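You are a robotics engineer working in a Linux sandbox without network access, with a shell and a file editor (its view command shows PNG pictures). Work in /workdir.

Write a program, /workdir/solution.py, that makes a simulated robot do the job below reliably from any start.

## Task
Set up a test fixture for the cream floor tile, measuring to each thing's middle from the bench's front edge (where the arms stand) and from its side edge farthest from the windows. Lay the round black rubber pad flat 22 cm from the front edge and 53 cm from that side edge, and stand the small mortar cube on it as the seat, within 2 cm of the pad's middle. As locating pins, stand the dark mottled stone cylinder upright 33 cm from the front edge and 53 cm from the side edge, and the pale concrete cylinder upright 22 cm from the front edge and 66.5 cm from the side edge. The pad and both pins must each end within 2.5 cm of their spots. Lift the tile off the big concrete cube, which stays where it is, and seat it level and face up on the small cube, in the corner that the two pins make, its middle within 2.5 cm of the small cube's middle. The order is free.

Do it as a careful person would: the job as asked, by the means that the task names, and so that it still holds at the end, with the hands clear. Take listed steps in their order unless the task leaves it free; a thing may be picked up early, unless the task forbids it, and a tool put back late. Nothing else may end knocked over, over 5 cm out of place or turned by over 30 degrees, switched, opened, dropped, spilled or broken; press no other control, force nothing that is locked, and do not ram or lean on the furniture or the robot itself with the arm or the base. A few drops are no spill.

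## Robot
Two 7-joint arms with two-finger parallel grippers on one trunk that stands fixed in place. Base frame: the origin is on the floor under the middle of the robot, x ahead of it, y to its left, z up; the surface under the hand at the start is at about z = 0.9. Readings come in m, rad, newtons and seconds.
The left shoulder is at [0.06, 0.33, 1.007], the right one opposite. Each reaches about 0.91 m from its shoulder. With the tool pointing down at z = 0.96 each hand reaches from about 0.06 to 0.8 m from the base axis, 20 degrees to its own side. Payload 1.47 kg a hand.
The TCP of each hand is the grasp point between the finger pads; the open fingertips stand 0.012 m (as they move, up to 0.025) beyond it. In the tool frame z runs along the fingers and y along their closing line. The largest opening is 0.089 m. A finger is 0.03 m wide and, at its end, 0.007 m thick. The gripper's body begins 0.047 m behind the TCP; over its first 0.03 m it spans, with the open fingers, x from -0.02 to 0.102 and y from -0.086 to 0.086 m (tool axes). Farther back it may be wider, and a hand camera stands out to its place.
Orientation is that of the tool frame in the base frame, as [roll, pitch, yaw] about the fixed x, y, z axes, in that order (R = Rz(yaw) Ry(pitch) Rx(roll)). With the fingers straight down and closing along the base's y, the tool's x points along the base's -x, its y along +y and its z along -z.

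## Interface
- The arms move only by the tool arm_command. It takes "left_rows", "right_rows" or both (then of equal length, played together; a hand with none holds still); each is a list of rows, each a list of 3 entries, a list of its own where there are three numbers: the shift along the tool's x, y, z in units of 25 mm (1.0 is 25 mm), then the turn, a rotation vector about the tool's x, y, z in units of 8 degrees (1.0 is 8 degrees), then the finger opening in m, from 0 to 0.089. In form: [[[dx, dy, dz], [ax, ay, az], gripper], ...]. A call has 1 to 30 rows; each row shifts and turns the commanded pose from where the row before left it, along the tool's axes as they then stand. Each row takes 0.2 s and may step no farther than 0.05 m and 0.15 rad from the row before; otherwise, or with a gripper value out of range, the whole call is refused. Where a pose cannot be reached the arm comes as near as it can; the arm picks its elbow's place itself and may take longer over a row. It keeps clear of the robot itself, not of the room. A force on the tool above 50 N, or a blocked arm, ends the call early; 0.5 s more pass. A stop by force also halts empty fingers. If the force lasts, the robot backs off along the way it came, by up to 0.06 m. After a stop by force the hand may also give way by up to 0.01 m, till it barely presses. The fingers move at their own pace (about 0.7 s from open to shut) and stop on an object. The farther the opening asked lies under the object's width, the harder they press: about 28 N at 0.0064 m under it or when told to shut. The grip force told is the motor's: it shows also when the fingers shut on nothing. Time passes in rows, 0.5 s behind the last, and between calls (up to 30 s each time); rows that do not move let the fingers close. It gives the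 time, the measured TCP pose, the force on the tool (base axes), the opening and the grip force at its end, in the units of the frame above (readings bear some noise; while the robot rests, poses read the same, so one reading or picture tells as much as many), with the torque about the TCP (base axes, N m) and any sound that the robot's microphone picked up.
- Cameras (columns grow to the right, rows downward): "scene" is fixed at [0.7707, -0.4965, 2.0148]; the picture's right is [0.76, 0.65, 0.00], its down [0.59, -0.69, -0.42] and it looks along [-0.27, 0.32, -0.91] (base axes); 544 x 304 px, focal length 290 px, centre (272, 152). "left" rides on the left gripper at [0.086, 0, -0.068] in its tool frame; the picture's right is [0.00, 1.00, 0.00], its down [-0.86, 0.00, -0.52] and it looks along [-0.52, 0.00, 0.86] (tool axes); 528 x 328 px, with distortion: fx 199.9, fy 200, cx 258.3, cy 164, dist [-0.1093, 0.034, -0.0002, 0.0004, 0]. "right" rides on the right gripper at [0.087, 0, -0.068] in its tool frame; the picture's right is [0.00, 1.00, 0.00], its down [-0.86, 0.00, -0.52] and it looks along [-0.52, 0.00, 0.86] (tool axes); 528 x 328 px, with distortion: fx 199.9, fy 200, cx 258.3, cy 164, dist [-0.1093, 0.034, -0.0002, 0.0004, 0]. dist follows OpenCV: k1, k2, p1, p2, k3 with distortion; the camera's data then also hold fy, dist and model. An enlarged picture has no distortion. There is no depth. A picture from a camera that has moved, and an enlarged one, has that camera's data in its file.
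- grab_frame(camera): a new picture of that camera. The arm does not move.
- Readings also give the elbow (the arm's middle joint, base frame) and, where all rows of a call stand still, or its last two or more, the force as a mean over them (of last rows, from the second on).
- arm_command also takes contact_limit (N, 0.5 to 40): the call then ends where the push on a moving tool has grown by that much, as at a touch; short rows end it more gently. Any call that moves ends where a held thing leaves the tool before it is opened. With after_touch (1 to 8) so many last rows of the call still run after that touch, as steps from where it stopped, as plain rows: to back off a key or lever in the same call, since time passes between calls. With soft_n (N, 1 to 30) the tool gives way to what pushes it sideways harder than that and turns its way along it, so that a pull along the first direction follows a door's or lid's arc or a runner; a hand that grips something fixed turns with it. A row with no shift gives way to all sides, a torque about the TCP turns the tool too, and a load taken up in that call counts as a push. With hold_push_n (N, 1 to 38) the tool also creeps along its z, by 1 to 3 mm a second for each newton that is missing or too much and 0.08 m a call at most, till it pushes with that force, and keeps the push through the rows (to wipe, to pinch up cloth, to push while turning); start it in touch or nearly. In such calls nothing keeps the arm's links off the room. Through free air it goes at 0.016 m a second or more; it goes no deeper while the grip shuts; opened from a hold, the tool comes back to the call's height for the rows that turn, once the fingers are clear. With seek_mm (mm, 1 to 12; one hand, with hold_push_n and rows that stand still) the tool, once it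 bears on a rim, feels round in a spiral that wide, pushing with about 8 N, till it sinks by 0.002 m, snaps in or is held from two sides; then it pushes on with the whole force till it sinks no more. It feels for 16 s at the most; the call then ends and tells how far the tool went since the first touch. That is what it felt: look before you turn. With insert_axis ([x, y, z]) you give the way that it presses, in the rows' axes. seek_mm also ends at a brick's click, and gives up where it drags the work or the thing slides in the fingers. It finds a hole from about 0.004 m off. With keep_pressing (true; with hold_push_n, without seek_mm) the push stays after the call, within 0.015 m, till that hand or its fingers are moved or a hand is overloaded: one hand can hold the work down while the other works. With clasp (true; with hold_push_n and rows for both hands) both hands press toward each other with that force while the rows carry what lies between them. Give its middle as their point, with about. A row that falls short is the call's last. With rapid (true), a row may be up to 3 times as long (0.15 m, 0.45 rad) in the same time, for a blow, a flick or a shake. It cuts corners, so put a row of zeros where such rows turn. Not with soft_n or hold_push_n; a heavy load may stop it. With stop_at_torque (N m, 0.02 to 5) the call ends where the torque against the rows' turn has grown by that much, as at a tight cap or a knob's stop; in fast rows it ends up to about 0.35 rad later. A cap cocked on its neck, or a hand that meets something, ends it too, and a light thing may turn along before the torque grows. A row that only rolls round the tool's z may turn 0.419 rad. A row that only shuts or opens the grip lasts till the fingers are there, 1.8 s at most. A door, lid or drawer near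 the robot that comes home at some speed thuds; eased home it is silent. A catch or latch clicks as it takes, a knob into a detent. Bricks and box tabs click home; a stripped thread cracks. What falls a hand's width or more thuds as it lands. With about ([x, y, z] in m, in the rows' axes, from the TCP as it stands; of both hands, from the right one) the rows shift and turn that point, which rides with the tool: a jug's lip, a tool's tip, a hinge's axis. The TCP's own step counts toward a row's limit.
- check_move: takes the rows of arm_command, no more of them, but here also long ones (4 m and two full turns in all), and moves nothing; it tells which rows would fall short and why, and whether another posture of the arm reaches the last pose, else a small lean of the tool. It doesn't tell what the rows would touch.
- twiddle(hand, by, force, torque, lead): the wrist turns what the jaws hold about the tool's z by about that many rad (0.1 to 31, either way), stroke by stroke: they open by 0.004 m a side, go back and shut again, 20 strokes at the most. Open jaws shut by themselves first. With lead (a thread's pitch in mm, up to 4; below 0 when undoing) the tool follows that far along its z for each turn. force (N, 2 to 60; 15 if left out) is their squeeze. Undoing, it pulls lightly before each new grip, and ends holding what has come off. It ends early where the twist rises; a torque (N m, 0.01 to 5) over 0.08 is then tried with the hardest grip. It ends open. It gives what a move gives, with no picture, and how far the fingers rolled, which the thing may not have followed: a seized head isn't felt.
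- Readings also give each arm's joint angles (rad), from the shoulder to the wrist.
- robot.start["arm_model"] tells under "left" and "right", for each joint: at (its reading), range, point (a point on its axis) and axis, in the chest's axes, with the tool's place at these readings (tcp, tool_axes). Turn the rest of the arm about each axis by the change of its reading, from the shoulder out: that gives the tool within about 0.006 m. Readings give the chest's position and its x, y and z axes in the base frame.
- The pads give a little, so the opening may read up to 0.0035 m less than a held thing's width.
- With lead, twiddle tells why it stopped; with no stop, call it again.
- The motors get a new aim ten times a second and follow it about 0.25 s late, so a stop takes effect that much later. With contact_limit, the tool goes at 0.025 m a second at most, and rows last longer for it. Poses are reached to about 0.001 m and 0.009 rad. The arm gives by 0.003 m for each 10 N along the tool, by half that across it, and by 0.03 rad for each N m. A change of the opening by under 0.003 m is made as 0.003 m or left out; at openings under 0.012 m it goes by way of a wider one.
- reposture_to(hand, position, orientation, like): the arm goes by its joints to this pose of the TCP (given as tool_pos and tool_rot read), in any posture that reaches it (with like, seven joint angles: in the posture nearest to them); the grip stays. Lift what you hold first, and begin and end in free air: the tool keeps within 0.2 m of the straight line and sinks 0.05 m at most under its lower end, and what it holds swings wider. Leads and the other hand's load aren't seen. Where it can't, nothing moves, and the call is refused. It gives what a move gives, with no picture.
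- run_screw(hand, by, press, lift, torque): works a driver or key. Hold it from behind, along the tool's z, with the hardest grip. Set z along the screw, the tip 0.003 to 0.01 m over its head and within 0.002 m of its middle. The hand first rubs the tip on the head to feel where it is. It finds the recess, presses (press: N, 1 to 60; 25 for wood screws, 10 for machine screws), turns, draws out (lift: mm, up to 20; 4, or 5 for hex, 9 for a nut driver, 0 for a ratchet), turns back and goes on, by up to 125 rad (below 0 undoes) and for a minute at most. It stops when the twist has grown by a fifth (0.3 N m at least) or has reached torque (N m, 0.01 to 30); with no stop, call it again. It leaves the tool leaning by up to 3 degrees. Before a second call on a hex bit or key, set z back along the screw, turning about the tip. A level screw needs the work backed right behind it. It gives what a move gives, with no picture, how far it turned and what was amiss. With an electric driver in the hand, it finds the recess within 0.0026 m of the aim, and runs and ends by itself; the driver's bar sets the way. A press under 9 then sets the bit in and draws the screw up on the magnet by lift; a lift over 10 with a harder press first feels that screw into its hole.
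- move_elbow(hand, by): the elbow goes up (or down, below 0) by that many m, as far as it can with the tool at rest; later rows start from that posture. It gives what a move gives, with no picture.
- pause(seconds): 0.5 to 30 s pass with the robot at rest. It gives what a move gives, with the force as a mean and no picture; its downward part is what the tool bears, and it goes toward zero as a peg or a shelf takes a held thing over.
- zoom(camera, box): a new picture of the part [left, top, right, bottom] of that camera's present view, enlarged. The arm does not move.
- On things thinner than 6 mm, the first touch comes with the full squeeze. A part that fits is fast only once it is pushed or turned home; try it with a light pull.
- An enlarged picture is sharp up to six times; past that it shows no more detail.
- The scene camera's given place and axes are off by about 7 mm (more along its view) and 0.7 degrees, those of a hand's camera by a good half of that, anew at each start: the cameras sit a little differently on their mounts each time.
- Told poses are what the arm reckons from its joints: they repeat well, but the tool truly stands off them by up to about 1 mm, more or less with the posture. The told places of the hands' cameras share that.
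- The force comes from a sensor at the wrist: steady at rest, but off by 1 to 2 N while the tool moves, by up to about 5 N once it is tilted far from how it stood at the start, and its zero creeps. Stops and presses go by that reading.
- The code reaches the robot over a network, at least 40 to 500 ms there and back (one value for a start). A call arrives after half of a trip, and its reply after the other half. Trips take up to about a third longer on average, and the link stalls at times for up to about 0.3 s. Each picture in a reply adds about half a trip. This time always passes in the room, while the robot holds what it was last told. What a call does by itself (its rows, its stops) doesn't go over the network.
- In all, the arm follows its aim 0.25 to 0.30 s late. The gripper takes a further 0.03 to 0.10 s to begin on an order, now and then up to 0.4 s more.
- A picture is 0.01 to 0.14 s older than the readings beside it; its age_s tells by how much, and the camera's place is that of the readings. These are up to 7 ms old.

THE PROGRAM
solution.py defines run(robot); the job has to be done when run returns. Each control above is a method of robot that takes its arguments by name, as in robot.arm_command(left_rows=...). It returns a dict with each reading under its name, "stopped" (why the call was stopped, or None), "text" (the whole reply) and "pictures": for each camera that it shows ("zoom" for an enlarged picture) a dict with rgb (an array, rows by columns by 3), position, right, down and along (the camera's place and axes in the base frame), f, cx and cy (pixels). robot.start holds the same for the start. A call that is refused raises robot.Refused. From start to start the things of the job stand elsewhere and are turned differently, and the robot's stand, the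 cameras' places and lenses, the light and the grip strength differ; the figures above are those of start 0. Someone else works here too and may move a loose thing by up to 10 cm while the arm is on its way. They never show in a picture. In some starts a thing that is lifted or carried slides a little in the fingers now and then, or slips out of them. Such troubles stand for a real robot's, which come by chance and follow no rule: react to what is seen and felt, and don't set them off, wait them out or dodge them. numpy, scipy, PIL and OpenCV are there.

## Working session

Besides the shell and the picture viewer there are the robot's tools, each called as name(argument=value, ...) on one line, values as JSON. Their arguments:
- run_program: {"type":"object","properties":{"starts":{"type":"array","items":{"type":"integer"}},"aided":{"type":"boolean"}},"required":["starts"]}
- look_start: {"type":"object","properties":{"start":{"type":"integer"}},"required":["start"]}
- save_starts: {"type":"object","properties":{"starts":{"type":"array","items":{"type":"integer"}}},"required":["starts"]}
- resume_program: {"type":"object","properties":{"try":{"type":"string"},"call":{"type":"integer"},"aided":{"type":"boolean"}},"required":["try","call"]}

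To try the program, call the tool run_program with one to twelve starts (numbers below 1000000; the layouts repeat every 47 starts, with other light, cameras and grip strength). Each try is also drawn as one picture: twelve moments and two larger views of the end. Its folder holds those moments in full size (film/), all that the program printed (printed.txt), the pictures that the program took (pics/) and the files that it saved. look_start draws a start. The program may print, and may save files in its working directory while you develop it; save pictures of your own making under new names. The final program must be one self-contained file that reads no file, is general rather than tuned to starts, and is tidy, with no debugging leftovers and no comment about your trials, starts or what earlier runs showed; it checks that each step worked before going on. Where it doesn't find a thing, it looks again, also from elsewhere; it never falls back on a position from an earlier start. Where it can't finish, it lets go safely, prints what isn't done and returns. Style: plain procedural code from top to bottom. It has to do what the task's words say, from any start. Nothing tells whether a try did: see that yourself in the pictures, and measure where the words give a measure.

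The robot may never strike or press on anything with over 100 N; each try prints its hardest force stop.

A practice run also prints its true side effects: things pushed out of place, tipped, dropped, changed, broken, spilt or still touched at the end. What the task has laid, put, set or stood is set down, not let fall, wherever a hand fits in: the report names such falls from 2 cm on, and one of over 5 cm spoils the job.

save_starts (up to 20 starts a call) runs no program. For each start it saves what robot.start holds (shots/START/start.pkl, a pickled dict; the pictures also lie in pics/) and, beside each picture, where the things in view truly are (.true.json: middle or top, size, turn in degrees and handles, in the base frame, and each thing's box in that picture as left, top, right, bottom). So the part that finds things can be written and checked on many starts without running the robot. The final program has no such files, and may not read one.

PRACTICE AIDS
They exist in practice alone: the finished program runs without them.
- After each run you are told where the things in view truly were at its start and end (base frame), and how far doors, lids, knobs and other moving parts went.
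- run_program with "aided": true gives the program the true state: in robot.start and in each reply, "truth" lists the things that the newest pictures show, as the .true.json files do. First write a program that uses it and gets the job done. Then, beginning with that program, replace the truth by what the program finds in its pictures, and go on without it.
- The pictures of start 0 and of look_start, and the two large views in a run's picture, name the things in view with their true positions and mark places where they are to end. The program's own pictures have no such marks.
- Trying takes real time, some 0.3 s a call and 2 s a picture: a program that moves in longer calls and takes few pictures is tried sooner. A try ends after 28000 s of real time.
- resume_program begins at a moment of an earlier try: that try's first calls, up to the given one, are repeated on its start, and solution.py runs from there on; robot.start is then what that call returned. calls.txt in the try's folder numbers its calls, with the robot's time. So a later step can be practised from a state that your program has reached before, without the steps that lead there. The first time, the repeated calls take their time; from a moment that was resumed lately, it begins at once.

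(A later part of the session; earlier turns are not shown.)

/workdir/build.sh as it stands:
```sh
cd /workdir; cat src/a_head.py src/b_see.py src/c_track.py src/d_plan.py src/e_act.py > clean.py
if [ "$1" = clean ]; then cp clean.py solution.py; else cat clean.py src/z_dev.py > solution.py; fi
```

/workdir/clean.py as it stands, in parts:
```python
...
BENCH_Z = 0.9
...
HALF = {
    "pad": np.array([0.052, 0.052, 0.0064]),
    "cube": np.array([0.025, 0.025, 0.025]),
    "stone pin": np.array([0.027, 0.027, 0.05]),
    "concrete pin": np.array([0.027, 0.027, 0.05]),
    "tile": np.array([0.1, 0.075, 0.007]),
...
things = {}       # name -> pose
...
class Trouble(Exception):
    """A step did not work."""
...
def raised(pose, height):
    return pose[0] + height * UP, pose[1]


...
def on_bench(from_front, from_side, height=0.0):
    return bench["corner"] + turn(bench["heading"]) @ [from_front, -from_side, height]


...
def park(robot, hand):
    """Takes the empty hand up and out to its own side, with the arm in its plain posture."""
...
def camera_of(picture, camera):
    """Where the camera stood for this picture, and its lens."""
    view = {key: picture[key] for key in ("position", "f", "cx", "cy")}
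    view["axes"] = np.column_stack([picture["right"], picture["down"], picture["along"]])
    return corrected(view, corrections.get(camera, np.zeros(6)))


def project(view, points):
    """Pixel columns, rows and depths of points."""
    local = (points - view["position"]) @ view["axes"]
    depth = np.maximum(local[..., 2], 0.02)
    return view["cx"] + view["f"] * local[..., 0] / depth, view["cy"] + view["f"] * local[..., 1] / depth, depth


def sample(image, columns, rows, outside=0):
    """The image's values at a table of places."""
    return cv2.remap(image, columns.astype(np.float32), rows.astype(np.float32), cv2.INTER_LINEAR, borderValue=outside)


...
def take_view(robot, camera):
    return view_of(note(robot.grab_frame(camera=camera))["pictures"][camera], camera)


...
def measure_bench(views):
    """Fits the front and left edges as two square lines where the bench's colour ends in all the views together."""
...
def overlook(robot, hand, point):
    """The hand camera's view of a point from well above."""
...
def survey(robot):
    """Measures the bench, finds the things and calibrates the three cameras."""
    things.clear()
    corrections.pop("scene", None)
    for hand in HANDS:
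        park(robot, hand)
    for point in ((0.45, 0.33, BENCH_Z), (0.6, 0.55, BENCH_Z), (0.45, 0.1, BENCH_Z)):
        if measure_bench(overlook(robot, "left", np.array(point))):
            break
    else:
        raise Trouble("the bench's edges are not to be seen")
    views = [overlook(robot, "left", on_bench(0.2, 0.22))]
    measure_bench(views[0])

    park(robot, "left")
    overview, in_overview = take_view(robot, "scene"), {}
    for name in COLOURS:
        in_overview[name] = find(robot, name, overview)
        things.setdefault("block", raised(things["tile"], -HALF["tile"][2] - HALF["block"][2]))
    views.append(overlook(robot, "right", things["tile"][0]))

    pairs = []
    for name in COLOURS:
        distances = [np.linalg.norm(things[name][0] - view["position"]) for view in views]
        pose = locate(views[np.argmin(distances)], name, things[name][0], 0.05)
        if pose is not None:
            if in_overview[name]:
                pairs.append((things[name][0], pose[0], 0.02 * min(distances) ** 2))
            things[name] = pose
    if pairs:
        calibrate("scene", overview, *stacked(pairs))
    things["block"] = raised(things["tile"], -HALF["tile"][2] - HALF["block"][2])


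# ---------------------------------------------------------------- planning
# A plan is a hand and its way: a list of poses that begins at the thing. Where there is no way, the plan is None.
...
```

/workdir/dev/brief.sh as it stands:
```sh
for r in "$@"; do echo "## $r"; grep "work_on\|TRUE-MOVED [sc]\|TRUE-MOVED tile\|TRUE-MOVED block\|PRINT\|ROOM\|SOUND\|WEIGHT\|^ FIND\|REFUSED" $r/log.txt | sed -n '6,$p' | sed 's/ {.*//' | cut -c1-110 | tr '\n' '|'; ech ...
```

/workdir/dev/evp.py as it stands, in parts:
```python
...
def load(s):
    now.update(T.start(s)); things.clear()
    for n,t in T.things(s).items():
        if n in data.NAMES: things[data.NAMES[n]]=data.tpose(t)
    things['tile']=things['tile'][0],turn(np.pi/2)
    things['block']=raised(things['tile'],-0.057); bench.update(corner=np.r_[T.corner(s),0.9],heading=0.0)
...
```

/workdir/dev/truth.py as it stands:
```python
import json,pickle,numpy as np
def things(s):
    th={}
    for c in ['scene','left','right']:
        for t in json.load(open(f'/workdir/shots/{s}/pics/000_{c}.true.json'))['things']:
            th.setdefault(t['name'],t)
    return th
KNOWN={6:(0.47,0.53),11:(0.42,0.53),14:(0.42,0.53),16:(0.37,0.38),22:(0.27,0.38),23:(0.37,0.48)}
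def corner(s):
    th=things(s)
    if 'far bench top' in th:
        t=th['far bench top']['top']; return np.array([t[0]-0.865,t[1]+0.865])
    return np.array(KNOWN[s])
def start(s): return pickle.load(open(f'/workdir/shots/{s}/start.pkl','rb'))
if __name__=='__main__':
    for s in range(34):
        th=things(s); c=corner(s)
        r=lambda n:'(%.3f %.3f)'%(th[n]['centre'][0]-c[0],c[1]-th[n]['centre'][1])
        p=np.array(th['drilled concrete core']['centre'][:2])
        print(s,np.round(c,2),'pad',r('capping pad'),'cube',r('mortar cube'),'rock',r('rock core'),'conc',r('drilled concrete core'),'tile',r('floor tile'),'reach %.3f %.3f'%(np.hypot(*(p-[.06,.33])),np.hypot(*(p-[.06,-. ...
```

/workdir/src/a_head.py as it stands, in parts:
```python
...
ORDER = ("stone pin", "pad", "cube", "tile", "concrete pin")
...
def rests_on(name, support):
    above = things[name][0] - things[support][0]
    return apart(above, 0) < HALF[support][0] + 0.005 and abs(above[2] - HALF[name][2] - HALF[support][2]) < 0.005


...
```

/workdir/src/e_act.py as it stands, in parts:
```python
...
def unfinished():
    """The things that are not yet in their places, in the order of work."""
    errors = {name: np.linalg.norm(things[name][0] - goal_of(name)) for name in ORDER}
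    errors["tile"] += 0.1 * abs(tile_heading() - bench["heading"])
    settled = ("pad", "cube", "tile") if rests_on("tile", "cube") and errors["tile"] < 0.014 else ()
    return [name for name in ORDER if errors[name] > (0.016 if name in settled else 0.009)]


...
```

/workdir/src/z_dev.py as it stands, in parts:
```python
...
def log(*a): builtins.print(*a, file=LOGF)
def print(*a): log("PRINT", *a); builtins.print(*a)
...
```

```bash
cd /workdir && python3 - <<'E'
p='src/c_track.py'; s=open(p).read()
a=s.index('    for point in ((0.45, 0.33, BENCH_Z)'); b=s.index('    park(robot, "left")\n    overview')
s=s[:a]+'''    bench_views = []
    for hand, point in (("left", (0.45, 0.33)), ("left", (0.6, 0.55)), ("right", (0.5, 0.15))):
        bench_views.append(overlook(robot, hand, np.r_[point, BENCH_Z]))
        if measure_bench(bench_views):
            break
    else:
        raise Trouble("the bench's edges are not to be seen")
    views = [overlook(robot, "left", on_bench(0.2, 0.22))]

'''+s[b:]
s=s.replace('''    things["block"] = raised(things["tile"], -HALF["tile"][2] - HALF["block"][2])
''','''    things["block"] = raised(things["tile"], -HALF["tile"][2] - HALF["block"][2])
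    if not measure_bench([*bench_views, *views, take_view(robot, "scene")]):
        raise Trouble("the cameras disagree about the bench's edges")
''')
open(p,'w').write(s)
E
sed -n '/^def survey/,$p' src/c_track.py; bash build.sh; awk 'length>120' clean.py
cat > dev/verdict.py <<'E'
# end positions (last truth in the log) against the spots, for aided runs
import sys,pickle; sys.path.insert(0,'/workdir/dev')
import truth as T, numpy as np
N={"capping pad": "pad", "mortar cube": "cube", "rock core": "stone", "drilled concrete core": "conc", "floor tile": "tile"}
for r in sys.argv[1:]:
    s=int(r.split('start')[1])%47; L=pickle.load(open(r+'/log.pkl','rb')); last={}
    for v in L:
        for t in v.get('truth',[]):
            if t['name'] in N: last[N[t['name']]]=np.array(t['centre'])
    c=T.corner(s); e=lambda a,b:round(1000*np.linalg.norm(a[:2]-b[:2]))
    o=dict(pad=e(last['pad'],c+[.22,-.53]),stone=e(last['stone'],c+[.33,-.53]),conc=e(last['conc'],c+[.22,-.665]),cube=e(last['cube'],last['pad']),tile=e(last['tile'],last['cube']))
    print(r[5:],*o.values(),'z',last['tile'][2],'BAD' if max(o.values())>16 else '',end=' | ')
print()
E
python3 dev/verdict.py runs/01[1-6]* runs/02*;  bash dev/brief.sh runs/022_start{65,69,72,76}
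```

```text
def survey(robot):
    """Measures the bench, finds the things and calibrates the three cameras."""
    things.clear()
    corrections.pop("scene", None)
    for hand in HANDS:
        park(robot, hand)
    bench_views = []
    for hand, point in (("left", (0.45, 0.33)), ("left", (0.6, 0.55)), ("right", (0.5, 0.15))):
        bench_views.append(overlook(robot, hand, np.r_[point, BENCH_Z]))
        if measure_bench(bench_views):
            break
    else:
        raise Trouble("the bench's edges are not to be seen")
    views = [overlook(robot, "left", on_bench(0.2, 0.22))]

    park(robot, "left")
    overview, in_overview = take_view(robot, "scene"), {}
    for name in COLOURS:
        in_overview[name] = find(robot, name, overview)
        things.setdefault("block", raised(things["tile"], -HALF["tile"][2] - HALF["block"][2]))
    views.append(overlook(robot, "right", things["tile"][0]))

    pairs = []
    for name in COLOURS:
        distances = [np.linalg.norm(things[name][0] - view["position"]) for view in views]
        pose = locate(views[np.argmin(distances)], name, things[name][0], 0.05)
        if pose is not None:
            if in_overview[name]:
                pairs.append((things[name][0], pose[0], 0.02 * min(distances) ** 2))
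            things[name] = pose
    if pairs:
        calibrate("scene", overview, *stacked(pairs))
    things["block"] = raised(things["tile"], -HALF["tile"][2] - HALF["block"][2])
    if not measure_bench([*bench_views, *views, take_view(robot, "scene")]):
        raise Trouble("the cameras disagree about the bench's edges")
011_start0 6 5 7 0 2 z 0.97  | 011_start16 5 7 6 2 4 z 0.97  | 011_start28 3 2 5 0 2 z 0.97  | 012_start1 1 1 3 0 4 z 0.97  | 012_start10 1 1 1 1 3 z 0.97  | 012_start11 339 3 165 156 595 z 1.007 BAD | 012_start2 3 4 3 2 4 z 0.97  | 012_start3 3 1 1 1 5 z 0.97  | 012_start7 7 7 6 1 4 z 0.97  | 012_start8 7 6 7 3 4 z 0.97  | 012_start9 1 0 3 1 2 z 0.97  | 013_start11 5 6 7 1 2 z 0.97  | 013_start12 4 4 4 1 2 z 0.97  | 013_start13 3 2 4 2 1 z 0.97  | 013_start14 3 4 3 1 3 z 0.97  | 013_start25 5 2 6 2 4 z 0.97  | 013_start4 8 6 7 4 6 z 0.97  | 013_start5 5 7 7 2 4 z 0.97  | 013_start6 3 3 3 0 4 z 0.97  | 014_start15 4 3 4 3 3 z 0.97  | 014_start17 6 9 8 1 6 z 0.97  | 014_start18 4 6 7 2 5 z 0.97  | 014_start19 7 7 7 1 2 z 0.97  | 014_start20 5 7 9 1 2 z 0.97  | 014_start21 3 3 4 1 4 z 0.97  | 014_start22 4 4 4 1 4 z 0.97  | 014_start23 3 0 12 2 3 z 0.97  | 015_start24 2 1 2 0 2 z 0.97  | 015_start26 4 1 3 0 5 z 0.97  | 015_start27 4 3 3 1 2 z 0.97  | 015_start29 2 3 3 2 7 z 0.97  | 015_start30 5 2 4 0 2 z 0.97  | 015_start31 2 3 373 1 5 z 0.97 BAD | 015_start32 5 5 4 2 7 z 0.97  | 015_start33 6 5 368 1 4 z 0.97 BAD | 016_start31 1 1 2 0 3 z 0.97  | 016_start33 6 5 6 1 4 z 0.97  | 020_start125 3 1 3 1 2 z 0.97  | 020_start127 9 6 11 3 4 z 0.97  | 020_start47 3 2 3 1 3 z 0.97  | 020_start50 4 1 6 3 6 z 0.97  | 020_start54 2 2 2 2 5 z 0.97  | 020_start58 1 2 3 1 4 z 0.97  | 020_start62 5 6 4 2 10 z 0.97  | 020_start66 3 2 3 1 1 z 0.97  | 021_start48 3 4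 3 2 6 z 0.97  | 021_start49 5 5 6 3 2 z 0.97  | 021_start51 1 2 6 3 5 z 0.97  | 021_start52 2 1 3 4 6 z 0.97  | 021_start53 7 7 7 3 5 z 0.97  | 021_start55 6 5 6 2 5 z 0.97  | 021_start56 3 2 4 1 4 z 0.97  | 021_start57 0 1 1 2 4 z 0.97  | 021_start59 8 8 9 0 4 z 0.97  | 021_start60 2 2 362 1 6 z 0.97 BAD | 021_start61 4 2 2 1 3 z 0.97  | 021_start63 4 1 6 2 5 z 0.97  | 022_start64 1 1 1 2 3 z 0.97  | 022_start65 6 2 5 1 2 z 0.97  | 022_start67 5 4 5 2 4 z 0.97  | 022_start68 3 2 3 2 6 z 0.97  | 022_start69 5 5 6 2 4 z 0.97  | 022_start70 4 4 5 1 3 z 0.97  | 022_start71 83 84 84 1 4 z 0.97 BAD | 022_start72 4 8 5 1 5 z 0.97  | 022_start73 2 3 2 0 3 z 0.97  | 022_start74 3 4 3 1 3 z 0.97  | 022_start75 4 4 4 1 4 z 0.97  | 022_start76 1 2 1 3 6 z 0.97  | 
## runs/022_start65
== work_on stone pin| WEIGHT stone pin 6.2|== work_on pad|== work_on pad|== work_on cube| WEIGHT cube 3.2|== work_on tile| WEIGHT tile 9.0|== work_on concrete pin| WEIGHT concrete pin 5.3|PRINT The fixture is set up.|
## runs/022_start69
== work_on stone pin| WEIGHT stone pin 6.1|== work_on pad|== work_on pad|== work_on cube| WEIGHT cube 3.0|== work_on tile| WEIGHT tile 8.7|== work_on concrete pin| WEIGHT concrete pin 5.4|PRINT The fixture is set up.|
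## runs/022_start72
 FIND concrete pin|== work_on stone pin| WEIGHT stone pin 5.9|== work_on pad|== work_on pad|== work_on cube| WEIGHT cube 3.1|== work_on tile| WEIGHT tile 8.9|== work_on concrete pin| WEIGHT concrete pin 5.2|== work_on stone pin| WEIGHT stone pin 5.9|PRINT The fixture is set up.|
## runs/022_start76
== work_on stone pin| WEIGHT stone pin 6.1|PRINT The stone pin has slipped.|== work_on stone pin| WEIGHT stone pin 5.9|== work_on pad|== work_on cube| WEIGHT cube 3.1|== work_on tile| WEIGHT tile 8.9|== work_on concrete pin| WEIGHT concrete pin 5.1|PRINT The concrete pin has slipped.|== work_on concrete pin| WEIGHT concrete pin 5.0|PRINT The fixture is set up.|
```

```bash
cd /workdir && grep -n "work_on\|see stone\|TRUE-MOVED [st]\|plan stone" runs/022_start72/log.txt | sed -n '/work_on tile/,$p' | grep -v "pin none" | cut -c1-190 | tail -32
```

```text
373:== work_on tile {'tile': [142, 869], 'block': [142, 869], 'pad': [220, 530], 'stone pin': [330, 529], 'concrete pin': [402, 870], 'cube': [221, 530]}
377:     see stone pin 0.57/1.00 [329, 529] shift 1 ERR [-2.  0.  0.] next 0.57
387:     see stone pin 0.55/1.00 [329, 529] shift 1 ERR [-2. -0.  0.] next 0.55
400:     see stone pin 0.56/0.47 [335, 534] shift 7 ERR [ 4. -5.  0.] next 0.56
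408:     see stone pin 0.52/1.00 [332, 528] shift 2 ERR [1. 1. 0.] next 0.52
429:     see stone pin 0.53/1.00 [328, 529] shift 3 ERR [-3.  0.  0.] next 0.53
431:== work_on concrete pin {'tile': [225, 532], 'block': [142, 869], 'pad': [220, 530], 'stone pin': [332, 528], 'concrete pin': [402, 870], 'cube': [221, 530]}
458:     see stone pin 0.53/1.00 [328, 529] shift 4 ERR [-3. -0.  0.] next 0.53
467:     see stone pin 0.13/0.80 [340, 648] shift 120 ERR [   9. -119.    0.] 
470:     see stone pin 0.53/1.00 [328, 529] shift 4 ERR [-3. -1.  0.] next 0.53
479:     see stone pin 0.24/0.78 [327, 621] shift 93 ERR [ -3. -92.   0.] 
482:     see stone pin 0.54/1.00 [328, 529] shift 4 ERR [-3. -1.  0.] next 0.54
494:     see stone pin 0.53/1.00 [328, 529] shift 4 ERR [-3. -0.  0.] next 0.53
503:     see stone pin 0.43/0.46 [327, 531] shift 6 ERR [-4. -2.  0.] next 0.37
506:     see stone pin 0.54/1.00 [328, 529] shift 4 ERR [-3. -0.  0.] next 0.54
515:     see stone pin 0.42/0.48 [327, 530] shift 5 ERR [-4. -1.  0.] next 0.42
518:     see stone pin 0.54/1.00 [328, 529] shift 4 ERR [-3. -0.  0.] next 0.54
528:     see stone pin 0.51/0.76 [325, 535] shift 10 ERR [-6. -6.  0.] next 0.51
535:     see stone pin 0.52/1.00 [328, 529] shift 7 ERR [-3. -0.  0.] next 0.52
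537:== work_on stone pin {'tile': [225, 532], 'block': [142, 869], 'pad': [220, 530], 'stone pin': [325, 535], 'concrete pin': [219, 663], 'cube': [221, 530]}
538: plan stone pin [325, 535] -> [333, 530] ('right', 'lean 40', 'yaw', array([-0., -0.]), [[325, 535]]) 0.1s
539: plan stone pin [325, 535] -> [333, 530] ('right', 'lean 40', 'yaw', array([-0., -0.]), [[325, 535]]) 0.1s
544:     see stone pin 0.55/0.85 [329, 529] shift 8 ERR [-2. -0.  0.] next 0.53
547: plan stone pin [329, 529] -> [333, 530] ('left', 'lean 40', 'yaw', array([-0., -0.]), [[329, 529]]) 0.1s
554:     see stone pin 0.57/0.88 [330, 528] shift 1 ERR [-1.  0.  0.] next 0.57
561:     see stone pin 0.57/1.00 [331, 529] shift 1 ERR [-0. -0.  0.] next 0.57
568:     see stone pin 0.37/1.00 [331, 531] shift 2 ERR [ 0. -2.  0.] next 0.37
607:     see stone pin 0.56/1.00 [334, 529] shift 2 ERR [ 0. -0.  0.] next 0.56
614:     see stone pin 0.49/1.00 [332, 529] shift 3 ERR [-2.  0.  0.] next 0.49
```

```bash
cd /workdir && python3 - <<'E'
p='src/e_act.py'; s=open(p).read()
s=s.replace('''    settled = ("pad", "cube", "tile") if rests_on("tile", "cube") and errors["tile"] < 0.014 else ()
    return [name for name in ORDER if errors[name] > (0.016 if name in settled else 0.009)]
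''','''    settled = ORDER[:-1] if rests_on("tile", "cube") and errors["tile"] < 0.014 else ()
    return [name for name in ORDER if errors[name] > (0.015 if name in settled else 0.009)]
''')
open(p,'w').write(s)
E
bash build.sh; ls shots | sort -n | tr '\n' ' '; du -sh shots runs; df -h /workdir | tail -1
```

```text
0 1 2 3 4 5 6 7 8 9 10 11 12 13 14 15 16 17 18 19 20 21 22 23 24 25 26 27 28 29 30 31 32 33 73M	shots
4.7G	runs
/dev/vda        252G  6.3G   75G   8% /
```

save_starts(starts=[470,471,472,473,474,475,476,477,478,479,480,481,482,483,484,485,486,487,488,489])

```text
shots/470: start.pkl, pics/000_scene.true.json, pics/000_right.true.json, pics/000_left.true.json
shots/471: start.pkl, pics/000_scene.true.json, pics/000_right.true.json, pics/000_left.true.json
shots/472: start.pkl, pics/000_scene.true.json, pics/000_right.true.json, pics/000_left.true.json
shots/473: start.pkl, pics/000_scene.true.json, pics/000_right.true.json, pics/000_left.true.json
shots/474: start.pkl, pics/000_scene.true.json, pics/000_right.true.json, pics/000_left.true.json
shots/475: start.pkl, pics/000_scene.true.json, pics/000_right.true.json, pics/000_left.true.json
shots/476: start.pkl, pics/000_scene.true.json, pics/000_right.true.json, pics/000_left.true.json
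shots/477: start.pkl, pics/000_scene.true.json, pics/000_right.true.json, pics/000_left.true.json
shots/478: start.pkl, pics/000_scene.true.json, pics/000_right.true.json, pics/000_left.true.json
shots/479: start.pkl, pics/000_scene.true.json, pics/000_right.true.json, pics/000_left.true.json
shots/480: start.pkl, pics/000_scene.true.json, pics/000_right.true.json, pics/000_left.true.json
shots/481: start.pkl, pics/000_scene.true.json, pics/000_right.true.json, pics/000_left.true.json
shots/482: start.pkl, pics/000_scene.true.json, pics/000_right.true.json, pics/000_left.true.json
shots/483: start.pkl, pics/000_scene.true.json, pics/000_right.true.json, pics/000_left.true.json
shots/484: start.pkl, pics/000_scene.true.json, pics/000_right.true.json, pics/000_left.true.json
shots/485: start.pkl, pics/000_scene.true.json, pics/000_right.true.json, pics/000_left.true.json
shots/486: start.pkl, pics/000_scene.true.json, pics/000_right.true.json, pics/000_left.true.json
shots/487: start.pkl, pics/000_scene.true.json, pics/000_right.true.json, pics/000_left.true.json
shots/488: start.pkl, pics/000_scene.true.json, pics/000_right.true.json, pics/000_left.true.json
shots/489: start.pkl, pics/000_scene.true.json, pics/000_right.true.json, pics/000_left.true.json
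```

save_starts(starts=[490,491,492,493,494,495,496,497,498,499,500,501,502,503,517,518,519,520,521,522])

```text
shots/490: start.pkl, pics/000_scene.true.json, pics/000_right.true.json, pics/000_left.true.json
shots/491: start.pkl, pics/000_scene.true.json, pics/000_right.true.json, pics/000_left.true.json
shots/492: start.pkl, pics/000_scene.true.json, pics/000_right.true.json, pics/000_left.true.json
shots/493: start.pkl, pics/000_scene.true.json, pics/000_right.true.json, pics/000_left.true.json
shots/494: start.pkl, pics/000_scene.true.json, pics/000_right.true.json, pics/000_left.true.json
shots/495: start.pkl, pics/000_scene.true.json, pics/000_right.true.json, pics/000_left.true.json
shots/496: start.pkl, pics/000_scene.true.json, pics/000_right.true.json, pics/000_left.true.json
shots/497: start.pkl, pics/000_scene.true.json, pics/000_right.true.json, pics/000_left.true.json
shots/498: start.pkl, pics/000_scene.true.json, pics/000_right.true.json, pics/000_left.true.json
shots/499: start.pkl, pics/000_scene.true.json, pics/000_right.true.json, pics/000_left.true.json
shots/500: start.pkl, pics/000_scene.true.json, pics/000_right.true.json, pics/000_left.true.json
shots/501: start.pkl, pics/000_scene.true.json, pics/000_right.true.json, pics/000_left.true.json
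shots/502: start.pkl, pics/000_scene.true.json, pics/000_right.true.json, pics/000_left.true.json
shots/503: start.pkl, pics/000_scene.true.json, pics/000_right.true.json, pics/000_left.true.json
shots/517: start.pkl, pics/000_scene.true.json, pics/000_right.true.json, pics/000_left.true.json
shots/518: start.pkl, pics/000_scene.true.json, pics/000_right.true.json, pics/000_left.true.json
shots/519: start.pkl, pics/000_scene.true.json, pics/000_right.true.json, pics/000_left.true.json
shots/520: start.pkl, pics/000_scene.true.json, pics/000_right.true.json, pics/000_left.true.json
shots/521: start.pkl, pics/000_scene.true.json, pics/000_right.true.json, pics/000_left.true.json
shots/522: start.pkl, pics/000_scene.true.json, pics/000_right.true.json, pics/000_left.true.json
```

save_starts(starts=[523,524,525,526,527,528,529,530,531,532,533,534,535,536,537,538,539,540,541,542])

```text
shots/523: start.pkl, pics/000_scene.true.json, pics/000_right.true.json, pics/000_left.true.json
shots/524: start.pkl, pics/000_scene.true.json, pics/000_right.true.json, pics/000_left.true.json
shots/525: start.pkl, pics/000_scene.true.json, pics/000_right.true.json, pics/000_left.true.json
shots/526: start.pkl, pics/000_scene.true.json, pics/000_right.true.json, pics/000_left.true.json
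shots/527: start.pkl, pics/000_scene.true.json, pics/000_right.true.json, pics/000_left.true.json
shots/528: start.pkl, pics/000_scene.true.json, pics/000_right.true.json, pics/000_left.true.json
shots/529: start.pkl, pics/000_scene.true.json, pics/000_right.true.json, pics/000_left.true.json
shots/530: start.pkl, pics/000_scene.true.json, pics/000_right.true.json, pics/000_left.true.json
shots/531: start.pkl, pics/000_scene.true.json, pics/000_right.true.json, pics/000_left.true.json
shots/532: start.pkl, pics/000_scene.true.json, pics/000_right.true.json, pics/000_left.true.json
shots/533: start.pkl, pics/000_scene.true.json, pics/000_right.true.json, pics/000_left.true.json
shots/534: start.pkl, pics/000_scene.true.json, pics/000_right.true.json, pics/000_left.true.json
shots/535: start.pkl, pics/000_scene.true.json, pics/000_right.true.json, pics/000_left.true.json
shots/536: start.pkl, pics/000_scene.true.json, pics/000_right.true.json, pics/000_left.true.json
shots/537: start.pkl, pics/000_scene.true.json, pics/000_right.true.json, pics/000_left.true.json
shots/538: start.pkl, pics/000_scene.true.json, pics/000_right.true.json, pics/000_left.true.json
shots/539: start.pkl, pics/000_scene.true.json, pics/000_right.true.json, pics/000_left.true.json
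shots/540: start.pkl, pics/000_scene.true.json, pics/000_right.true.json, pics/000_left.true.json
shots/541: start.pkl, pics/000_scene.true.json, pics/000_right.true.json, pics/000_left.true.json
shots/542: start.pkl, pics/000_scene.true.json, pics/000_right.true.json, pics/000_left.true.json
```

save_starts(starts=[543,544,545,546,547,548,549,550,564,565,566,567,568,569,570,571,572,573,574,575])

```text
shots/543: start.pkl, pics/000_scene.true.json, pics/000_right.true.json, pics/000_left.true.json
shots/544: start.pkl, pics/000_scene.true.json, pics/000_right.true.json, pics/000_left.true.json
shots/545: start.pkl, pics/000_scene.true.json, pics/000_right.true.json, pics/000_left.true.json
shots/546: start.pkl, pics/000_scene.true.json, pics/000_right.true.json, pics/000_left.true.json
shots/547: start.pkl, pics/000_scene.true.json, pics/000_right.true.json, pics/000_left.true.json
shots/548: start.pkl, pics/000_scene.true.json, pics/000_right.true.json, pics/000_left.true.json
shots/549: start.pkl, pics/000_scene.true.json, pics/000_right.true.json, pics/000_left.true.json
shots/550: start.pkl, pics/000_scene.true.json, pics/000_right.true.json, pics/000_left.true.json
shots/564: start.pkl, pics/000_scene.true.json, pics/000_right.true.json, pics/000_left.true.json
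shots/565: start.pkl, pics/000_scene.true.json, pics/000_right.true.json, pics/000_left.true.json
shots/566: start.pkl, pics/000_scene.true.json, pics/000_right.true.json, pics/000_left.true.json
shots/567: start.pkl, pics/000_scene.true.json, pics/000_right.true.json, pics/000_left.true.json
shots/568: start.pkl, pics/000_scene.true.json, pics/000_right.true.json, pics/000_left.true.json
shots/569: start.pkl, pics/000_scene.true.json, pics/000_right.true.json, pics/000_left.true.json
shots/570: start.pkl, pics/000_scene.true.json, pics/000_right.true.json, pics/000_left.true.json
shots/571: start.pkl, pics/000_scene.true.json, pics/000_right.true.json, pics/000_left.true.json
shots/572: start.pkl, pics/000_scene.true.json, pics/000_right.true.json, pics/000_left.true.json
shots/573: start.pkl, pics/000_scene.true.json, pics/000_right.true.json, pics/000_left.true.json
shots/574: start.pkl, pics/000_scene.true.json, pics/000_right.true.json, pics/000_left.true.json
shots/575: start.pkl, pics/000_scene.true.json, pics/000_right.true.json, pics/000_left.true.json
```

save_starts(starts=[576,577,578,579,580,581,582,583,584,585,586,587,588,589,590,591,592,593,594,595])

```text
shots/576: start.pkl, pics/000_scene.true.json, pics/000_right.true.json, pics/000_left.true.json
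shots/577: start.pkl, pics/000_scene.true.json, pics/000_right.true.json, pics/000_left.true.json
shots/578: start.pkl, pics/000_scene.true.json, pics/000_right.true.json, pics/000_left.true.json
shots/579: start.pkl, pics/000_scene.true.json, pics/000_right.true.json, pics/000_left.true.json
shots/580: start.pkl, pics/000_scene.true.json, pics/000_right.true.json, pics/000_left.true.json
shots/581: start.pkl, pics/000_scene.true.json, pics/000_right.true.json, pics/000_left.true.json
shots/582: start.pkl, pics/000_scene.true.json, pics/000_right.true.json, pics/000_left.true.json
shots/583: start.pkl, pics/000_scene.true.json, pics/000_right.true.json, pics/000_left.true.json
shots/584: start.pkl, pics/000_scene.true.json, pics/000_right.true.json, pics/000_left.true.json
shots/585: start.pkl, pics/000_scene.true.json, pics/000_right.true.json, pics/000_left.true.json
shots/586: start.pkl, pics/000_scene.true.json, pics/000_right.true.json, pics/000_left.true.json
shots/587: start.pkl, pics/000_scene.true.json, pics/000_right.true.json, pics/000_left.true.json
shots/588: start.pkl, pics/000_scene.true.json, pics/000_right.true.json, pics/000_left.true.json
shots/589: start.pkl, pics/000_scene.true.json, pics/000_right.true.json, pics/000_left.true.json
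shots/590: start.pkl, pics/000_scene.true.json, pics/000_right.true.json, pics/000_left.true.json
shots/591: start.pkl, pics/000_scene.true.json, pics/000_right.true.json, pics/000_left.true.json
shots/592: start.pkl, pics/000_scene.true.json, pics/000_right.true.json, pics/000_left.true.json
shots/593: start.pkl, pics/000_scene.true.json, pics/000_right.true.json, pics/000_left.true.json
shots/594: start.pkl, pics/000_scene.true.json, pics/000_right.true.json, pics/000_left.true.json
shots/595: start.pkl, pics/000_scene.true.json, pics/000_right.true.json, pics/000_left.true.json
```

save_starts(starts=[596,597,611,612,613,614,615,616,617,618,619,620,621,622,623,624,625,626,627,628])

```text
shots/596: start.pkl, pics/000_scene.true.json, pics/000_right.true.json, pics/000_left.true.json
shots/597: start.pkl, pics/000_scene.true.json, pics/000_right.true.json, pics/000_left.true.json
shots/611: start.pkl, pics/000_scene.true.json, pics/000_right.true.json, pics/000_left.true.json
shots/612: start.pkl, pics/000_scene.true.json, pics/000_right.true.json, pics/000_left.true.json
shots/613: start.pkl, pics/000_scene.true.json, pics/000_right.true.json, pics/000_left.true.json
shots/614: start.pkl, pics/000_scene.true.json, pics/000_right.true.json, pics/000_left.true.json
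shots/615: start.pkl, pics/000_scene.true.json, pics/000_right.true.json, pics/000_left.true.json
shots/616: start.pkl, pics/000_scene.true.json, pics/000_right.true.json, pics/000_left.true.json
shots/617: start.pkl, pics/000_scene.true.json, pics/000_right.true.json, pics/000_left.true.json
shots/618: start.pkl, pics/000_scene.true.json, pics/000_right.true.json, pics/000_left.true.json
shots/619: start.pkl, pics/000_scene.true.json, pics/000_right.true.json, pics/000_left.true.json
shots/620: start.pkl, pics/000_scene.true.json, pics/000_right.true.json, pics/000_left.true.json
shots/621: start.pkl, pics/000_scene.true.json, pics/000_right.true.json, pics/000_left.true.json
shots/622: start.pkl, pics/000_scene.true.json, pics/000_right.true.json, pics/000_left.true.json
shots/623: start.pkl, pics/000_scene.true.json, pics/000_right.true.json, pics/000_left.true.json
shots/624: start.pkl, pics/000_scene.true.json, pics/000_right.true.json, pics/000_left.true.json
shots/625: start.pkl, pics/000_scene.true.json, pics/000_right.true.json, pics/000_left.true.json
shots/626: start.pkl, pics/000_scene.true.json, pics/000_right.true.json, pics/000_left.true.json
shots/627: start.pkl, pics/000_scene.true.json, pics/000_right.true.json, pics/000_left.true.json
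shots/628: start.pkl, pics/000_scene.true.json, pics/000_right.true.json, pics/000_left.true.json
```

```bash
cd /workdir && cat > dev/extremes.py <<'E'
import sys,pickle,os,numpy as np
exec(open('/workdir/clean.py').read())
import sys; sys.path.insert(0,'/workdir/dev'); import truth as T
S=sorted(int(s) for s in os.listdir('/workdir/shots')); R={}
for s in S:
    st=T.start(s); c=T.corner(s%47)
    pts=np.array([[c[0]+a,c[1]-b,0.9] for a in np.arange(.03,.5,.02) for b in np.arange(.05,1.1,.02)])
    for cam,p in st['pictures'].items():
        v=camera_of(p,cam); u,w,d=project(v,pts[None]); rgb=p['rgb'].astype(np.float32)
        ok=(u>5)&(u<rgb.shape[1]-5)&(w>5)&(w<rgb.shape[0]-5)&(d>0.05)
        if ok.sum()<20: continue
        col=np.median(sample(rgb,u,w)[ok],0); g=rgb.mean(2)
        hp=np.abs(g-cv2.GaussianBlur(g,(0,0),1.5)); noise=np.median(sample(hp,u,w)[ok])
        a=np.hypot(cv2.Sobel(g,-1,1,0),cv2.Sobel(g,-1,0,1)); gb=cv2.GaussianBlur(g,(0,0),2); b=np.hypot(cv2.Sobel(gb,-1,1,0),cv2.Sobel(gb,-1,0,1))
        R[s,cam]=dict(bright=col.mean(),warm=col[0]/col[2],green=col[1]*2/(col[0]+col[2]),noise=100*noise/col.mean(),sharp=np.percentile(a,99.7)/np.percentile(b,99.7))
for cam in ('scene','left','right'):
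    for k in ('bright','warm','green','noise','sharp'):
        L=sorted((v[k],s) for (s,c),v in R.items() if c==cam)
        f=lambda L:' '.join('%d:%.3g'%(s,x) for x,s in L)
        print(cam,k,f(L[:3]),'.. %.3g ..'%L[len(L)//2][0],f(L[-4:]))
E
python3 dev/extremes.py
```

```text
scene bright 581:129 579:131 625:160 .. 187 .. 627:232 25:236 11:246 612:250
scene warm 502:0.865 491:0.872 619:0.881 .. 1 .. 471:1.09 6:1.09 564:1.1 525:1.1
scene green 539:1 545:1.01 564:1.01 .. 1.03 .. 480:1.05 489:1.05 577:1.05 484:1.06
scene noise 597:0.244 612:0.264 1:0.274 .. 0.519 .. 28:0.911 579:0.912 31:0.952 564:0.986
scene sharp 24:2.24 19:2.25 625:2.31 .. 2.69 .. 528:3.22 548:3.23 25:3.24 624:3.29
left bright 539:151 477:172 8:174 .. 202 .. 489:242 587:242 3:242 521:244
left warm 29:0.851 517:0.871 520:0.925 .. 0.997 .. 4:1.11 569:1.12 543:1.16 528:1.17
left green 574:0.996 502:0.997 528:1 .. 1.02 .. 6:1.04 26:1.04 519:1.04 4:1.06
left noise 574:0.226 587:0.262 9:0.265 .. 0.456 .. 577:0.858 569:0.872 28:0.872 472:0.889
left sharp 533:1.74 491:1.75 574:1.76 .. 2.25 .. 25:2.68 487:2.69 592:2.69 6:2.72
right bright 25:151 586:167 2:169 .. 201 .. 8:234 589:237 580:243 520:254
right warm 576:0.908 626:0.912 522:0.916 .. 1.01 .. 10:1.09 475:1.14 18:1.18 472:1.22
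right green 576:0.954 472:0.998 18:1 .. 1.02 .. 616:1.04 522:1.05 479:1.05 550:1.05
right noise 520:0.217 587:0.259 530:0.262 .. 0.446 .. 597:0.863 474:0.909 584:0.912 585:0.988
right sharp 578:1.74 587:1.78 596:1.78 .. 2.27 .. 494:2.73 589:2.76 25:2.78 11:2.8
```

run_program(starts=[581,579,612,502,521,587,528,517,520,472,576,533], aided=true)

```text
start 581: the program ran to its end; ended at 378 s after 236 calls; force stops 0; side effects: none; picture: runs/029_start581/film.png
truly, at the start (base frame, m): capping pad middle [0.52, 0.268, 0.906], turned -90.0 degrees; mortar cube middle [0.63, 0.219, 0.925], turned -68.0 degrees; rock core middle [0.527, -0.089, 0.95], turned 102.0 degrees; drilled concrete core middle [0.819, -0.35, 0.95], turned 77.0 degrees; floor tile middle [0.6, -0.372, 1.007], turned -90.0 degrees; concrete cube middle [0.6, -0.372, 0.95], turned -90.0 degrees
truly, at the end (base frame, m): capping pad middle [0.642, -0.049, 0.906], turned -84.0 degrees; mortar cube middle [0.643, -0.049, 0.938], turned -120.0 degrees; rock core middle [0.751, -0.048, 0.95], turned 100.0 degrees; drilled concrete core middle [0.642, -0.181, 0.95], turned 167.0 degrees; floor tile middle [0.643, -0.051, 0.97], turned -90.0 degrees
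truly, parts that move: far bench front first drawer slides from 0 (shut) to 380 (open) mm: 0 at the start, 0 to 0 on the way, 0 at the end; far bench front second drawer slides from 0 (shut) to 380 (open) mm: 0 at the start, 0 to 0 on the way, 0 at the end
The stone pin has slipped.
The fixture is set up.

start 579: the program ran to its end; ended at 349 s after 190 calls; force stops 0; side effects: none; picture: runs/029_start579/film.png
truly, at the start (base frame, m): capping pad middle [0.437, 0.35, 0.906], turned -90.0 degrees; far bench top top [1.235, -0.285, 0.9], turned -90.0 degrees; mortar cube middle [0.609, 0.309, 0.925], turned 47.0 degrees; rock core middle [0.563, 0.19, 0.95], turned 42.0 degrees; drilled concrete core middle [0.778, -0.039, 0.95], turned 179.0 degrees; floor tile middle [0.517, -0.29, 1.007], turned -90.0 degrees; concrete cube middle [0.517, -0.29, 0.95], turned -90.0 degrees
truly, at the end (base frame, m): capping pad middle [0.592, 0.052, 0.906], turned -85.0 degrees; mortar cube middle [0.591, 0.053, 0.938], turned 45.0 degrees; rock core middle [0.702, 0.053, 0.95], turned 42.0 degrees; drilled concrete core middle [0.592, -0.083, 0.95], turned -151.0 degrees; floor tile middle [0.593, 0.05, 0.97], turned -89.0 degrees
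truly, parts that move: far bench front first drawer slides from 0 (shut) to 380 (open) mm: 0 at the start, 0 to 0 on the way, 0 at the end; far bench front second drawer slides from 0 (shut) to 380 (open) mm: 0 at the start, 0 to 0 on the way, 0 at the end
The fixture is set up.

start 612: the program ran to its end; ended at 414 s after 219 calls; force stops 0; side effects: none; picture: runs/029_start612/film.png
truly, at the start (base frame, m): capping pad middle [0.48, 0.268, 0.906], turned 159.0 degrees; far bench top top [1.235, -0.385, 0.9], turned -90.0 degrees; mortar cube middle [0.667, 0.211, 0.925], turned 1.0 degrees; rock core middle [0.554, 0.135, 0.95], turned -166.0 degrees; drilled concrete core middle [0.876, -0.023, 0.95], turned 159.0 degrees; floor tile middle [0.572, -0.39, 1.007], turned -90.0 degrees; concrete cube middle [0.572, -0.39, 0.95], turned -90.0 degrees
truly, at the end (base frame, m): capping pad middle [0.593, -0.046, 0.906], turned 155.0 degrees; mortar cube middle [0.593, -0.045, 0.938], turned -30.0 degrees; rock core middle [0.701, -0.045, 0.95], turned -164.0 degrees; drilled concrete core middle [0.595, -0.18, 0.95], turned -156.0 degrees; floor tile middle [0.592, -0.05, 0.97], turned -90.0 degrees
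truly, parts that move: far bench front first drawer slides from 0 (shut) to 380 (open) mm: 0 at the start, 0 to 0 on the way, 0 at the end; far bench front second drawer slides from 0 (shut) to 380 (open) mm: 0 at the start, 0 to 0 on the way, 0 at the end
The fixture is set up.

start 502: the program ran to its end; ended at 383 s after 233 calls; force stops 0; side effects: none; picture: runs/029_start502/film.png
truly, at the start (base frame, m): capping pad middle [0.455, 0.332, 0.906], turned 171.0 degrees; far bench top top [1.235, -0.285, 0.9], turned -90.0 degrees; mortar cube middle [0.65, 0.304, 0.925], turned -92.0 degrees; rock core middle [0.481, 0.089, 0.95], turned 131.0 degrees; drilled concrete core middle [0.945, -0.153, 0.95], turned 8.0 degrees; floor tile middle [0.55, -0.29, 1.007], turned -90.0 degrees; concrete cube middle [0.55, -0.29, 0.95], turned -90.0 degrees
truly, at the end (base frame, m): capping pad middle [0.591, 0.051, 0.906], turned -180.0 degrees; mortar cube middle [0.59, 0.052, 0.938], turned -135.0 degrees; rock core middle [0.702, 0.053, 0.95], turned 131.0 degrees; drilled concrete core middle [0.593, -0.088, 0.95], turned 70.0 degrees; floor tile middle [0.593, 0.048, 0.97], turned -90.0 degrees
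truly, parts that move: far bench front first drawer slides from 0 (shut) to 380 (open) mm: 0 at the start, 0 to 0 on the way, 0 at the end; far bench front second drawer slides from 0 (shut) to 380 (open) mm: 0 at the start, 0 to 0 on the way, 0 at the end
The concrete pin has slipped.
The fixture is set up.

start 521: the program ran to its end; ended at 439 s after 239 calls; force stops 0; side effects: none; picture: runs/029_start521/film.png
truly, at the start (base frame, m): capping pad middle [0.395, 0.301, 0.906], turned 11.0 degrees; far bench top top [1.185, -0.335, 0.9], turned -90.0 degrees; mortar cube middle [0.606, 0.237, 0.925], turned 109.0 degrees; rock core middle [0.345, 0.03, 0.95], turned 18.0 degrees; drilled concrete core middle [0.896, -0.308, 0.95], turned -145.0 degrees; floor tile middle [0.518, -0.34, 1.007], turned -90.0 degrees; concrete cube middle [0.518, -0.34, 0.95], turned -90.0 degrees; far bench front first drawer middle [0.51, 0.215, 0.769], slid to 0.0 (shut 0.0, open 0.38)
truly, at the end (base frame, m): capping pad middle [0.542, 0.003, 0.906], turned 22.0 degrees; mortar cube middle [0.542, 0.005, 0.938], turned 45.0 degrees; rock core middle [0.652, 0.002, 0.95], turned 16.0 degrees; drilled concrete core middle [0.543, -0.133, 0.95], turned -55.0 degrees; floor tile middle [0.543, -0.001, 0.97], turned -90.0 degrees
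truly, parts that move: far bench front first drawer slides from 0 (shut) to 380 (open) mm: 0 at the start, 0 to 0 on the way, 0 at the end; far bench front second drawer slides from 0 (shut) to 380 (open) mm: 0 at the start, 0 to 0 on the way, 0 at the end
The stone pin has slipped.
The fixture is set up.

start 587: the program ran to its end; ended at 364 s after 203 calls; force stops 0; side effects: none; picture: runs/029_start587/film.png
truly, at the start (base frame, m): capping pad middle [0.489, 0.266, 0.906], turned 2.0 degrees; far bench top top [1.235, -0.385, 0.9], turned -90.0 degrees; mortar cube middle [0.599, 0.2, 0.925], turned -90.0 degrees; rock core middle [0.564, 0.063, 0.95], turned -56.0 degrees; drilled concrete core middle [0.88, -0.274, 0.95], turned 45.0 degrees; floor tile middle [0.519, -0.39, 1.007], turned -90.0 degrees; concrete cube middle [0.519, -0.39, 0.95], turned -90.0 degrees
truly, at the end (base frame, m): capping pad middle [0.592, -0.051, 0.906], turned 5.0 degrees; mortar cube middle [0.594, -0.05, 0.938], turned -120.0 degrees; rock core middle [0.702, -0.05, 0.95], turned -53.0 degrees; drilled concrete core middle [0.593, -0.186, 0.95], turned 135.0 degrees; floor tile middle [0.594, -0.052, 0.97], turned -90.0 degrees; concrete cube middle [0.519, -0.39, 0.95], turned -90.0 degrees
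truly, parts that move: far bench front first drawer slides from 0 (shut) to 380 (open) mm: 0 at the start, 0 to 0 on the way, 0 at the end; far bench front second drawer slides from 0 (shut) to 380 (open) mm: 0 at the start, 0 to 0 on the way, 0 at the end
The fixture is set up.

start 528: the program ran to its end; ended at 436 s after 247 calls; force stops 0; side effects: none; picture: runs/029_start528/film.png
truly, at the start (base frame, m): capping pad middle [0.514, 0.315, 0.906], turned 25.0 degrees; far bench top top [1.285, -0.335, 0.9], turned -90.0 degrees; mortar cube middle [0.656, 0.25, 0.925], turned -90.0 degrees; rock core middle [0.457, 0.18, 0.95], turned -118.0 degrees; drilled concrete core middle [0.801, -0.097, 0.95], turned 146.0 degrees; floor tile middle [0.576, -0.34, 1.007], turned -90.0 degrees; concrete cube middle [0.576, -0.34, 0.95], turned -90.0 degrees
truly, at the end (base frame, m): capping pad middle [0.643, 0.001, 0.906], turned 26.0 degrees; mortar cube middle [0.644, 0.001, 0.938], turned -120.0 degrees; rock core middle [0.751, 0.003, 0.95], turned -114.0 degrees; drilled concrete core middle [0.642, -0.134, 0.95], turned -169.0 degrees; floor tile middle [0.643, -0.001, 0.97], turned -89.0 degrees
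truly, parts that move: far bench front first drawer slides from 0 (shut) to 380 (open) mm: 0 at the start, 0 to 0 on the way, 0 at the end; far bench front second drawer slides from 0 (shut) to 380 (open) mm: 0 at the start, 0 to 0 on the way, 0 at the end
The stone pin has slipped.
The stone pin has slipped.
The fixture is set up.

start 517: the program ran to its end; ended at 428 s after 231 calls; force stops 0; side effects: none; picture: runs/029_start517/film.png
truly, at the start (base frame, m): capping pad middle [0.384, 0.15, 0.906], turned -90.0 degrees; far bench top top [1.135, -0.485, 0.9], turned -90.0 degrees; mortar cube middle [0.493, 0.082, 0.925], turned -27.0 degrees; rock core middle [0.571, -0.044, 0.95], turned 76.0 degrees; drilled concrete core middle [0.915, -0.272, 0.95], turned 176.0 degrees; floor tile middle [0.464, -0.49, 1.007], turned -90.0 degrees; concrete cube middle [0.464, -0.49, 0.95], turned -90.0 degrees
truly, at the end (base frame, m): capping pad middle [0.493, -0.151, 0.906], turned -87.0 degrees; far bench top top [1.135, -0.485, 0.9], turned -90.0 degrees; mortar cube middle [0.494, -0.151, 0.938], turned -45.0 degrees; rock core middle [0.603, -0.151, 0.95], turned 61.0 degrees; drilled concrete core middle [0.492, -0.284, 0.95], turned -83.0 degrees; floor tile middle [0.495, -0.152, 0.97], turned -90.0 degrees; concrete cube middle [0.464, -0.49, 0.95], turned -90.0 degrees
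truly, parts that move: far bench front first drawer slides from 0 (shut) to 380 (open) mm: 0 at the start, 0 to 0 on the way, 0 at the end; far bench front second drawer slides from 0 (shut) to 380 (open) mm: 0 at the start, 0 to 0 on the way, 0 at the end
The concrete pin has slipped.
The fixture is set up.

start 520: the program ran to its end; ended at 339 s after 204 calls; force stops 0; side effects: none; picture: runs/029_start520/film.png
truly, at the start (base frame, m): capping pad middle [0.581, 0.318, 0.906], turned 31.0 degrees; far bench top top [1.335, -0.335, 0.9], turned -90.0 degrees; mortar cube middle [0.715, 0.252, 0.925], turned -99.0 degrees; rock core middle [0.542, 0.198, 0.95], turned -91.0 degrees; drilled concrete core middle [0.761, -0.339, 0.95], turned 48.0 degrees; floor tile middle [0.619, -0.34, 1.007], turned -90.0 degrees; concrete cube middle [0.619, -0.34, 0.95], turned -90.0 degrees
truly, at the end (base frame, m): capping pad middle [0.692, 0.004, 0.906], turned 35.0 degrees; far bench top top [1.335, -0.335, 0.9], turned -90.0 degrees; mortar cube middle [0.692, 0.006, 0.938], turned -120.0 degrees; rock core middle [0.802, 0.005, 0.95], turned -105.0 degrees; drilled concrete core middle [0.692, -0.132, 0.95], turned 138.0 degrees; floor tile middle [0.695, 0.0, 0.97], turned -90.0 degrees
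truly, parts that move: far bench front first drawer slides from 0 (shut) to 380 (open) mm: 0 at the start, 0 to 0 on the way, 0 at the end; far bench front second drawer slides from 0 (shut) to 380 (open) mm: 0 at the start, 0 to 0 on the way, 0 at the end
The fixture is set up.

start 472: the program ran to its end; ended at 413 s after 197 calls; force stops 0; side effects: none; picture: runs/029_start472/film.png
truly, at the start (base frame, m): capping pad middle [0.355, 0.163, 0.906], turned -23.0 degrees; mortar cube middle [0.53, 0.108, 0.925], turned -90.0 degrees; rock core middle [0.562, 0.002, 0.95], turned -21.0 degrees; drilled concrete core middle [0.84, -0.151, 0.95], turned -26.0 degrees; floor tile middle [0.45, -0.482, 1.007], turned -90.0 degrees; concrete cube middle [0.45, -0.482, 0.95], turned -90.0 degrees; far bench front first drawer middle [0.46, 0.065, 0.769], slid to 0.0 (shut 0.0, open 0.38)
truly, at the end (base frame, m): capping pad middle [0.491, -0.15, 0.906], turned -21.0 degrees; mortar cube middle [0.489, -0.148, 0.938], turned -135.0 degrees; rock core middle [0.601, -0.15, 0.95], turned -38.0 degrees; drilled concrete core middle [0.49, -0.286, 0.95], turned 53.0 degrees; floor tile middle [0.493, -0.154, 0.97], turned -90.0 degrees; concrete cube middle [0.45, -0.482, 0.95], turned -90.0 degrees
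truly, parts that move: far bench front first drawer slides from 0 (shut) to 380 (open) mm: 0 at the start, 0 to 0 on the way, 0 at the end; far bench front second drawer slides from 0 (shut) to 380 (open) mm: 0 at the start, 0 to 0 on the way, 0 at the end
The fixture is set up.

start 576: the program ran to its end; ended at 388 s after 221 calls; force stops 0; side effects: none; picture: runs/029_start576/film.png
truly, at the start (base frame, m): capping pad middle [0.47, 0.25, 0.906], turned -90.0 degrees; far bench top top [1.235, -0.385, 0.9], turned -90.0 degrees; mortar cube middle [0.582, 0.195, 0.925], turned 65.0 degrees; rock core middle [0.406, 0.136, 0.95], turned 12.0 degrees; drilled concrete core middle [0.906, -0.39, 0.95], turned -24.0 degrees; floor tile middle [0.55, -0.39, 1.007], turned -90.0 degrees; concrete cube middle [0.55, -0.39, 0.95], turned -90.0 degrees; far bench front first drawer middle [0.56, 0.165, 0.769], slid to 0.0 (shut 0.0, open 0.38)
truly, at the end (base frame, m): capping pad middle [0.594, -0.05, 0.906], turned -94.0 degrees; far bench top top [1.235, -0.385, 0.9], turned -90.0 degrees; mortar cube middle [0.596, -0.051, 0.938], turned 60.0 degrees; rock core middle [0.7, -0.049, 0.95], turned 12.0 degrees; drilled concrete core middle [0.594, -0.188, 0.95], turned 51.0 degrees; floor tile middle [0.591, -0.053, 0.97], turned -90.0 degrees
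truly, parts that move: far bench front first drawer slides from 0 (shut) to 380 (open) mm: 0 at the start, 0 to 0 on the way, 0 at the end; far bench front second drawer slides from 0 (shut) to 380 (open) mm: 0 at the start, 0 to 0 on the way, 0 at the end
The fixture is set up.

start 533: the program ran to its end; ended at 366 s after 221 calls; force stops 0; side effects: none; picture: runs/029_start533/film.png
truly, at the start (base frame, m): capping pad middle [0.481, 0.141, 0.906], turned 82.0 degrees; far bench top top [1.235, -0.485, 0.9], turned -90.0 degrees; mortar cube middle [0.606, 0.08, 0.925], turned 103.0 degrees; rock core middle [0.421, -0.156, 0.95], turned 50.0 degrees; drilled concrete core middle [0.779, -0.028, 0.95], turned 10.0 degrees; floor tile middle [0.519, -0.49, 1.007], turned -90.0 degrees; far bench front first drawer middle [0.56, 0.065, 0.769], slid to 0.0 (shut 0.0, open 0.38)
truly, at the end (base frame, m): capping pad middle [0.592, -0.151, 0.906], turned 81.0 degrees; mortar cube middle [0.593, -0.148, 0.938], turned 120.0 degrees; rock core middle [0.701, -0.15, 0.95], turned 35.0 degrees; drilled concrete core middle [0.592, -0.284, 0.95], turned -95.0 degrees; floor tile middle [0.593, -0.154, 0.97], turned -90.0 degrees; concrete cube middle [0.519, -0.49, 0.95], turned -90.0 degrees
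truly, parts that move: far bench front first drawer slides from 0 (shut) to 380 (open) mm: 0 at the start, 0 to 0 on the way, 0 at the end; far bench front second drawer slides from 0 (shut) to 380 (open) mm: 0 at the start, 0 to 0 on the way, 0 at the end
The fixture is set up.
```

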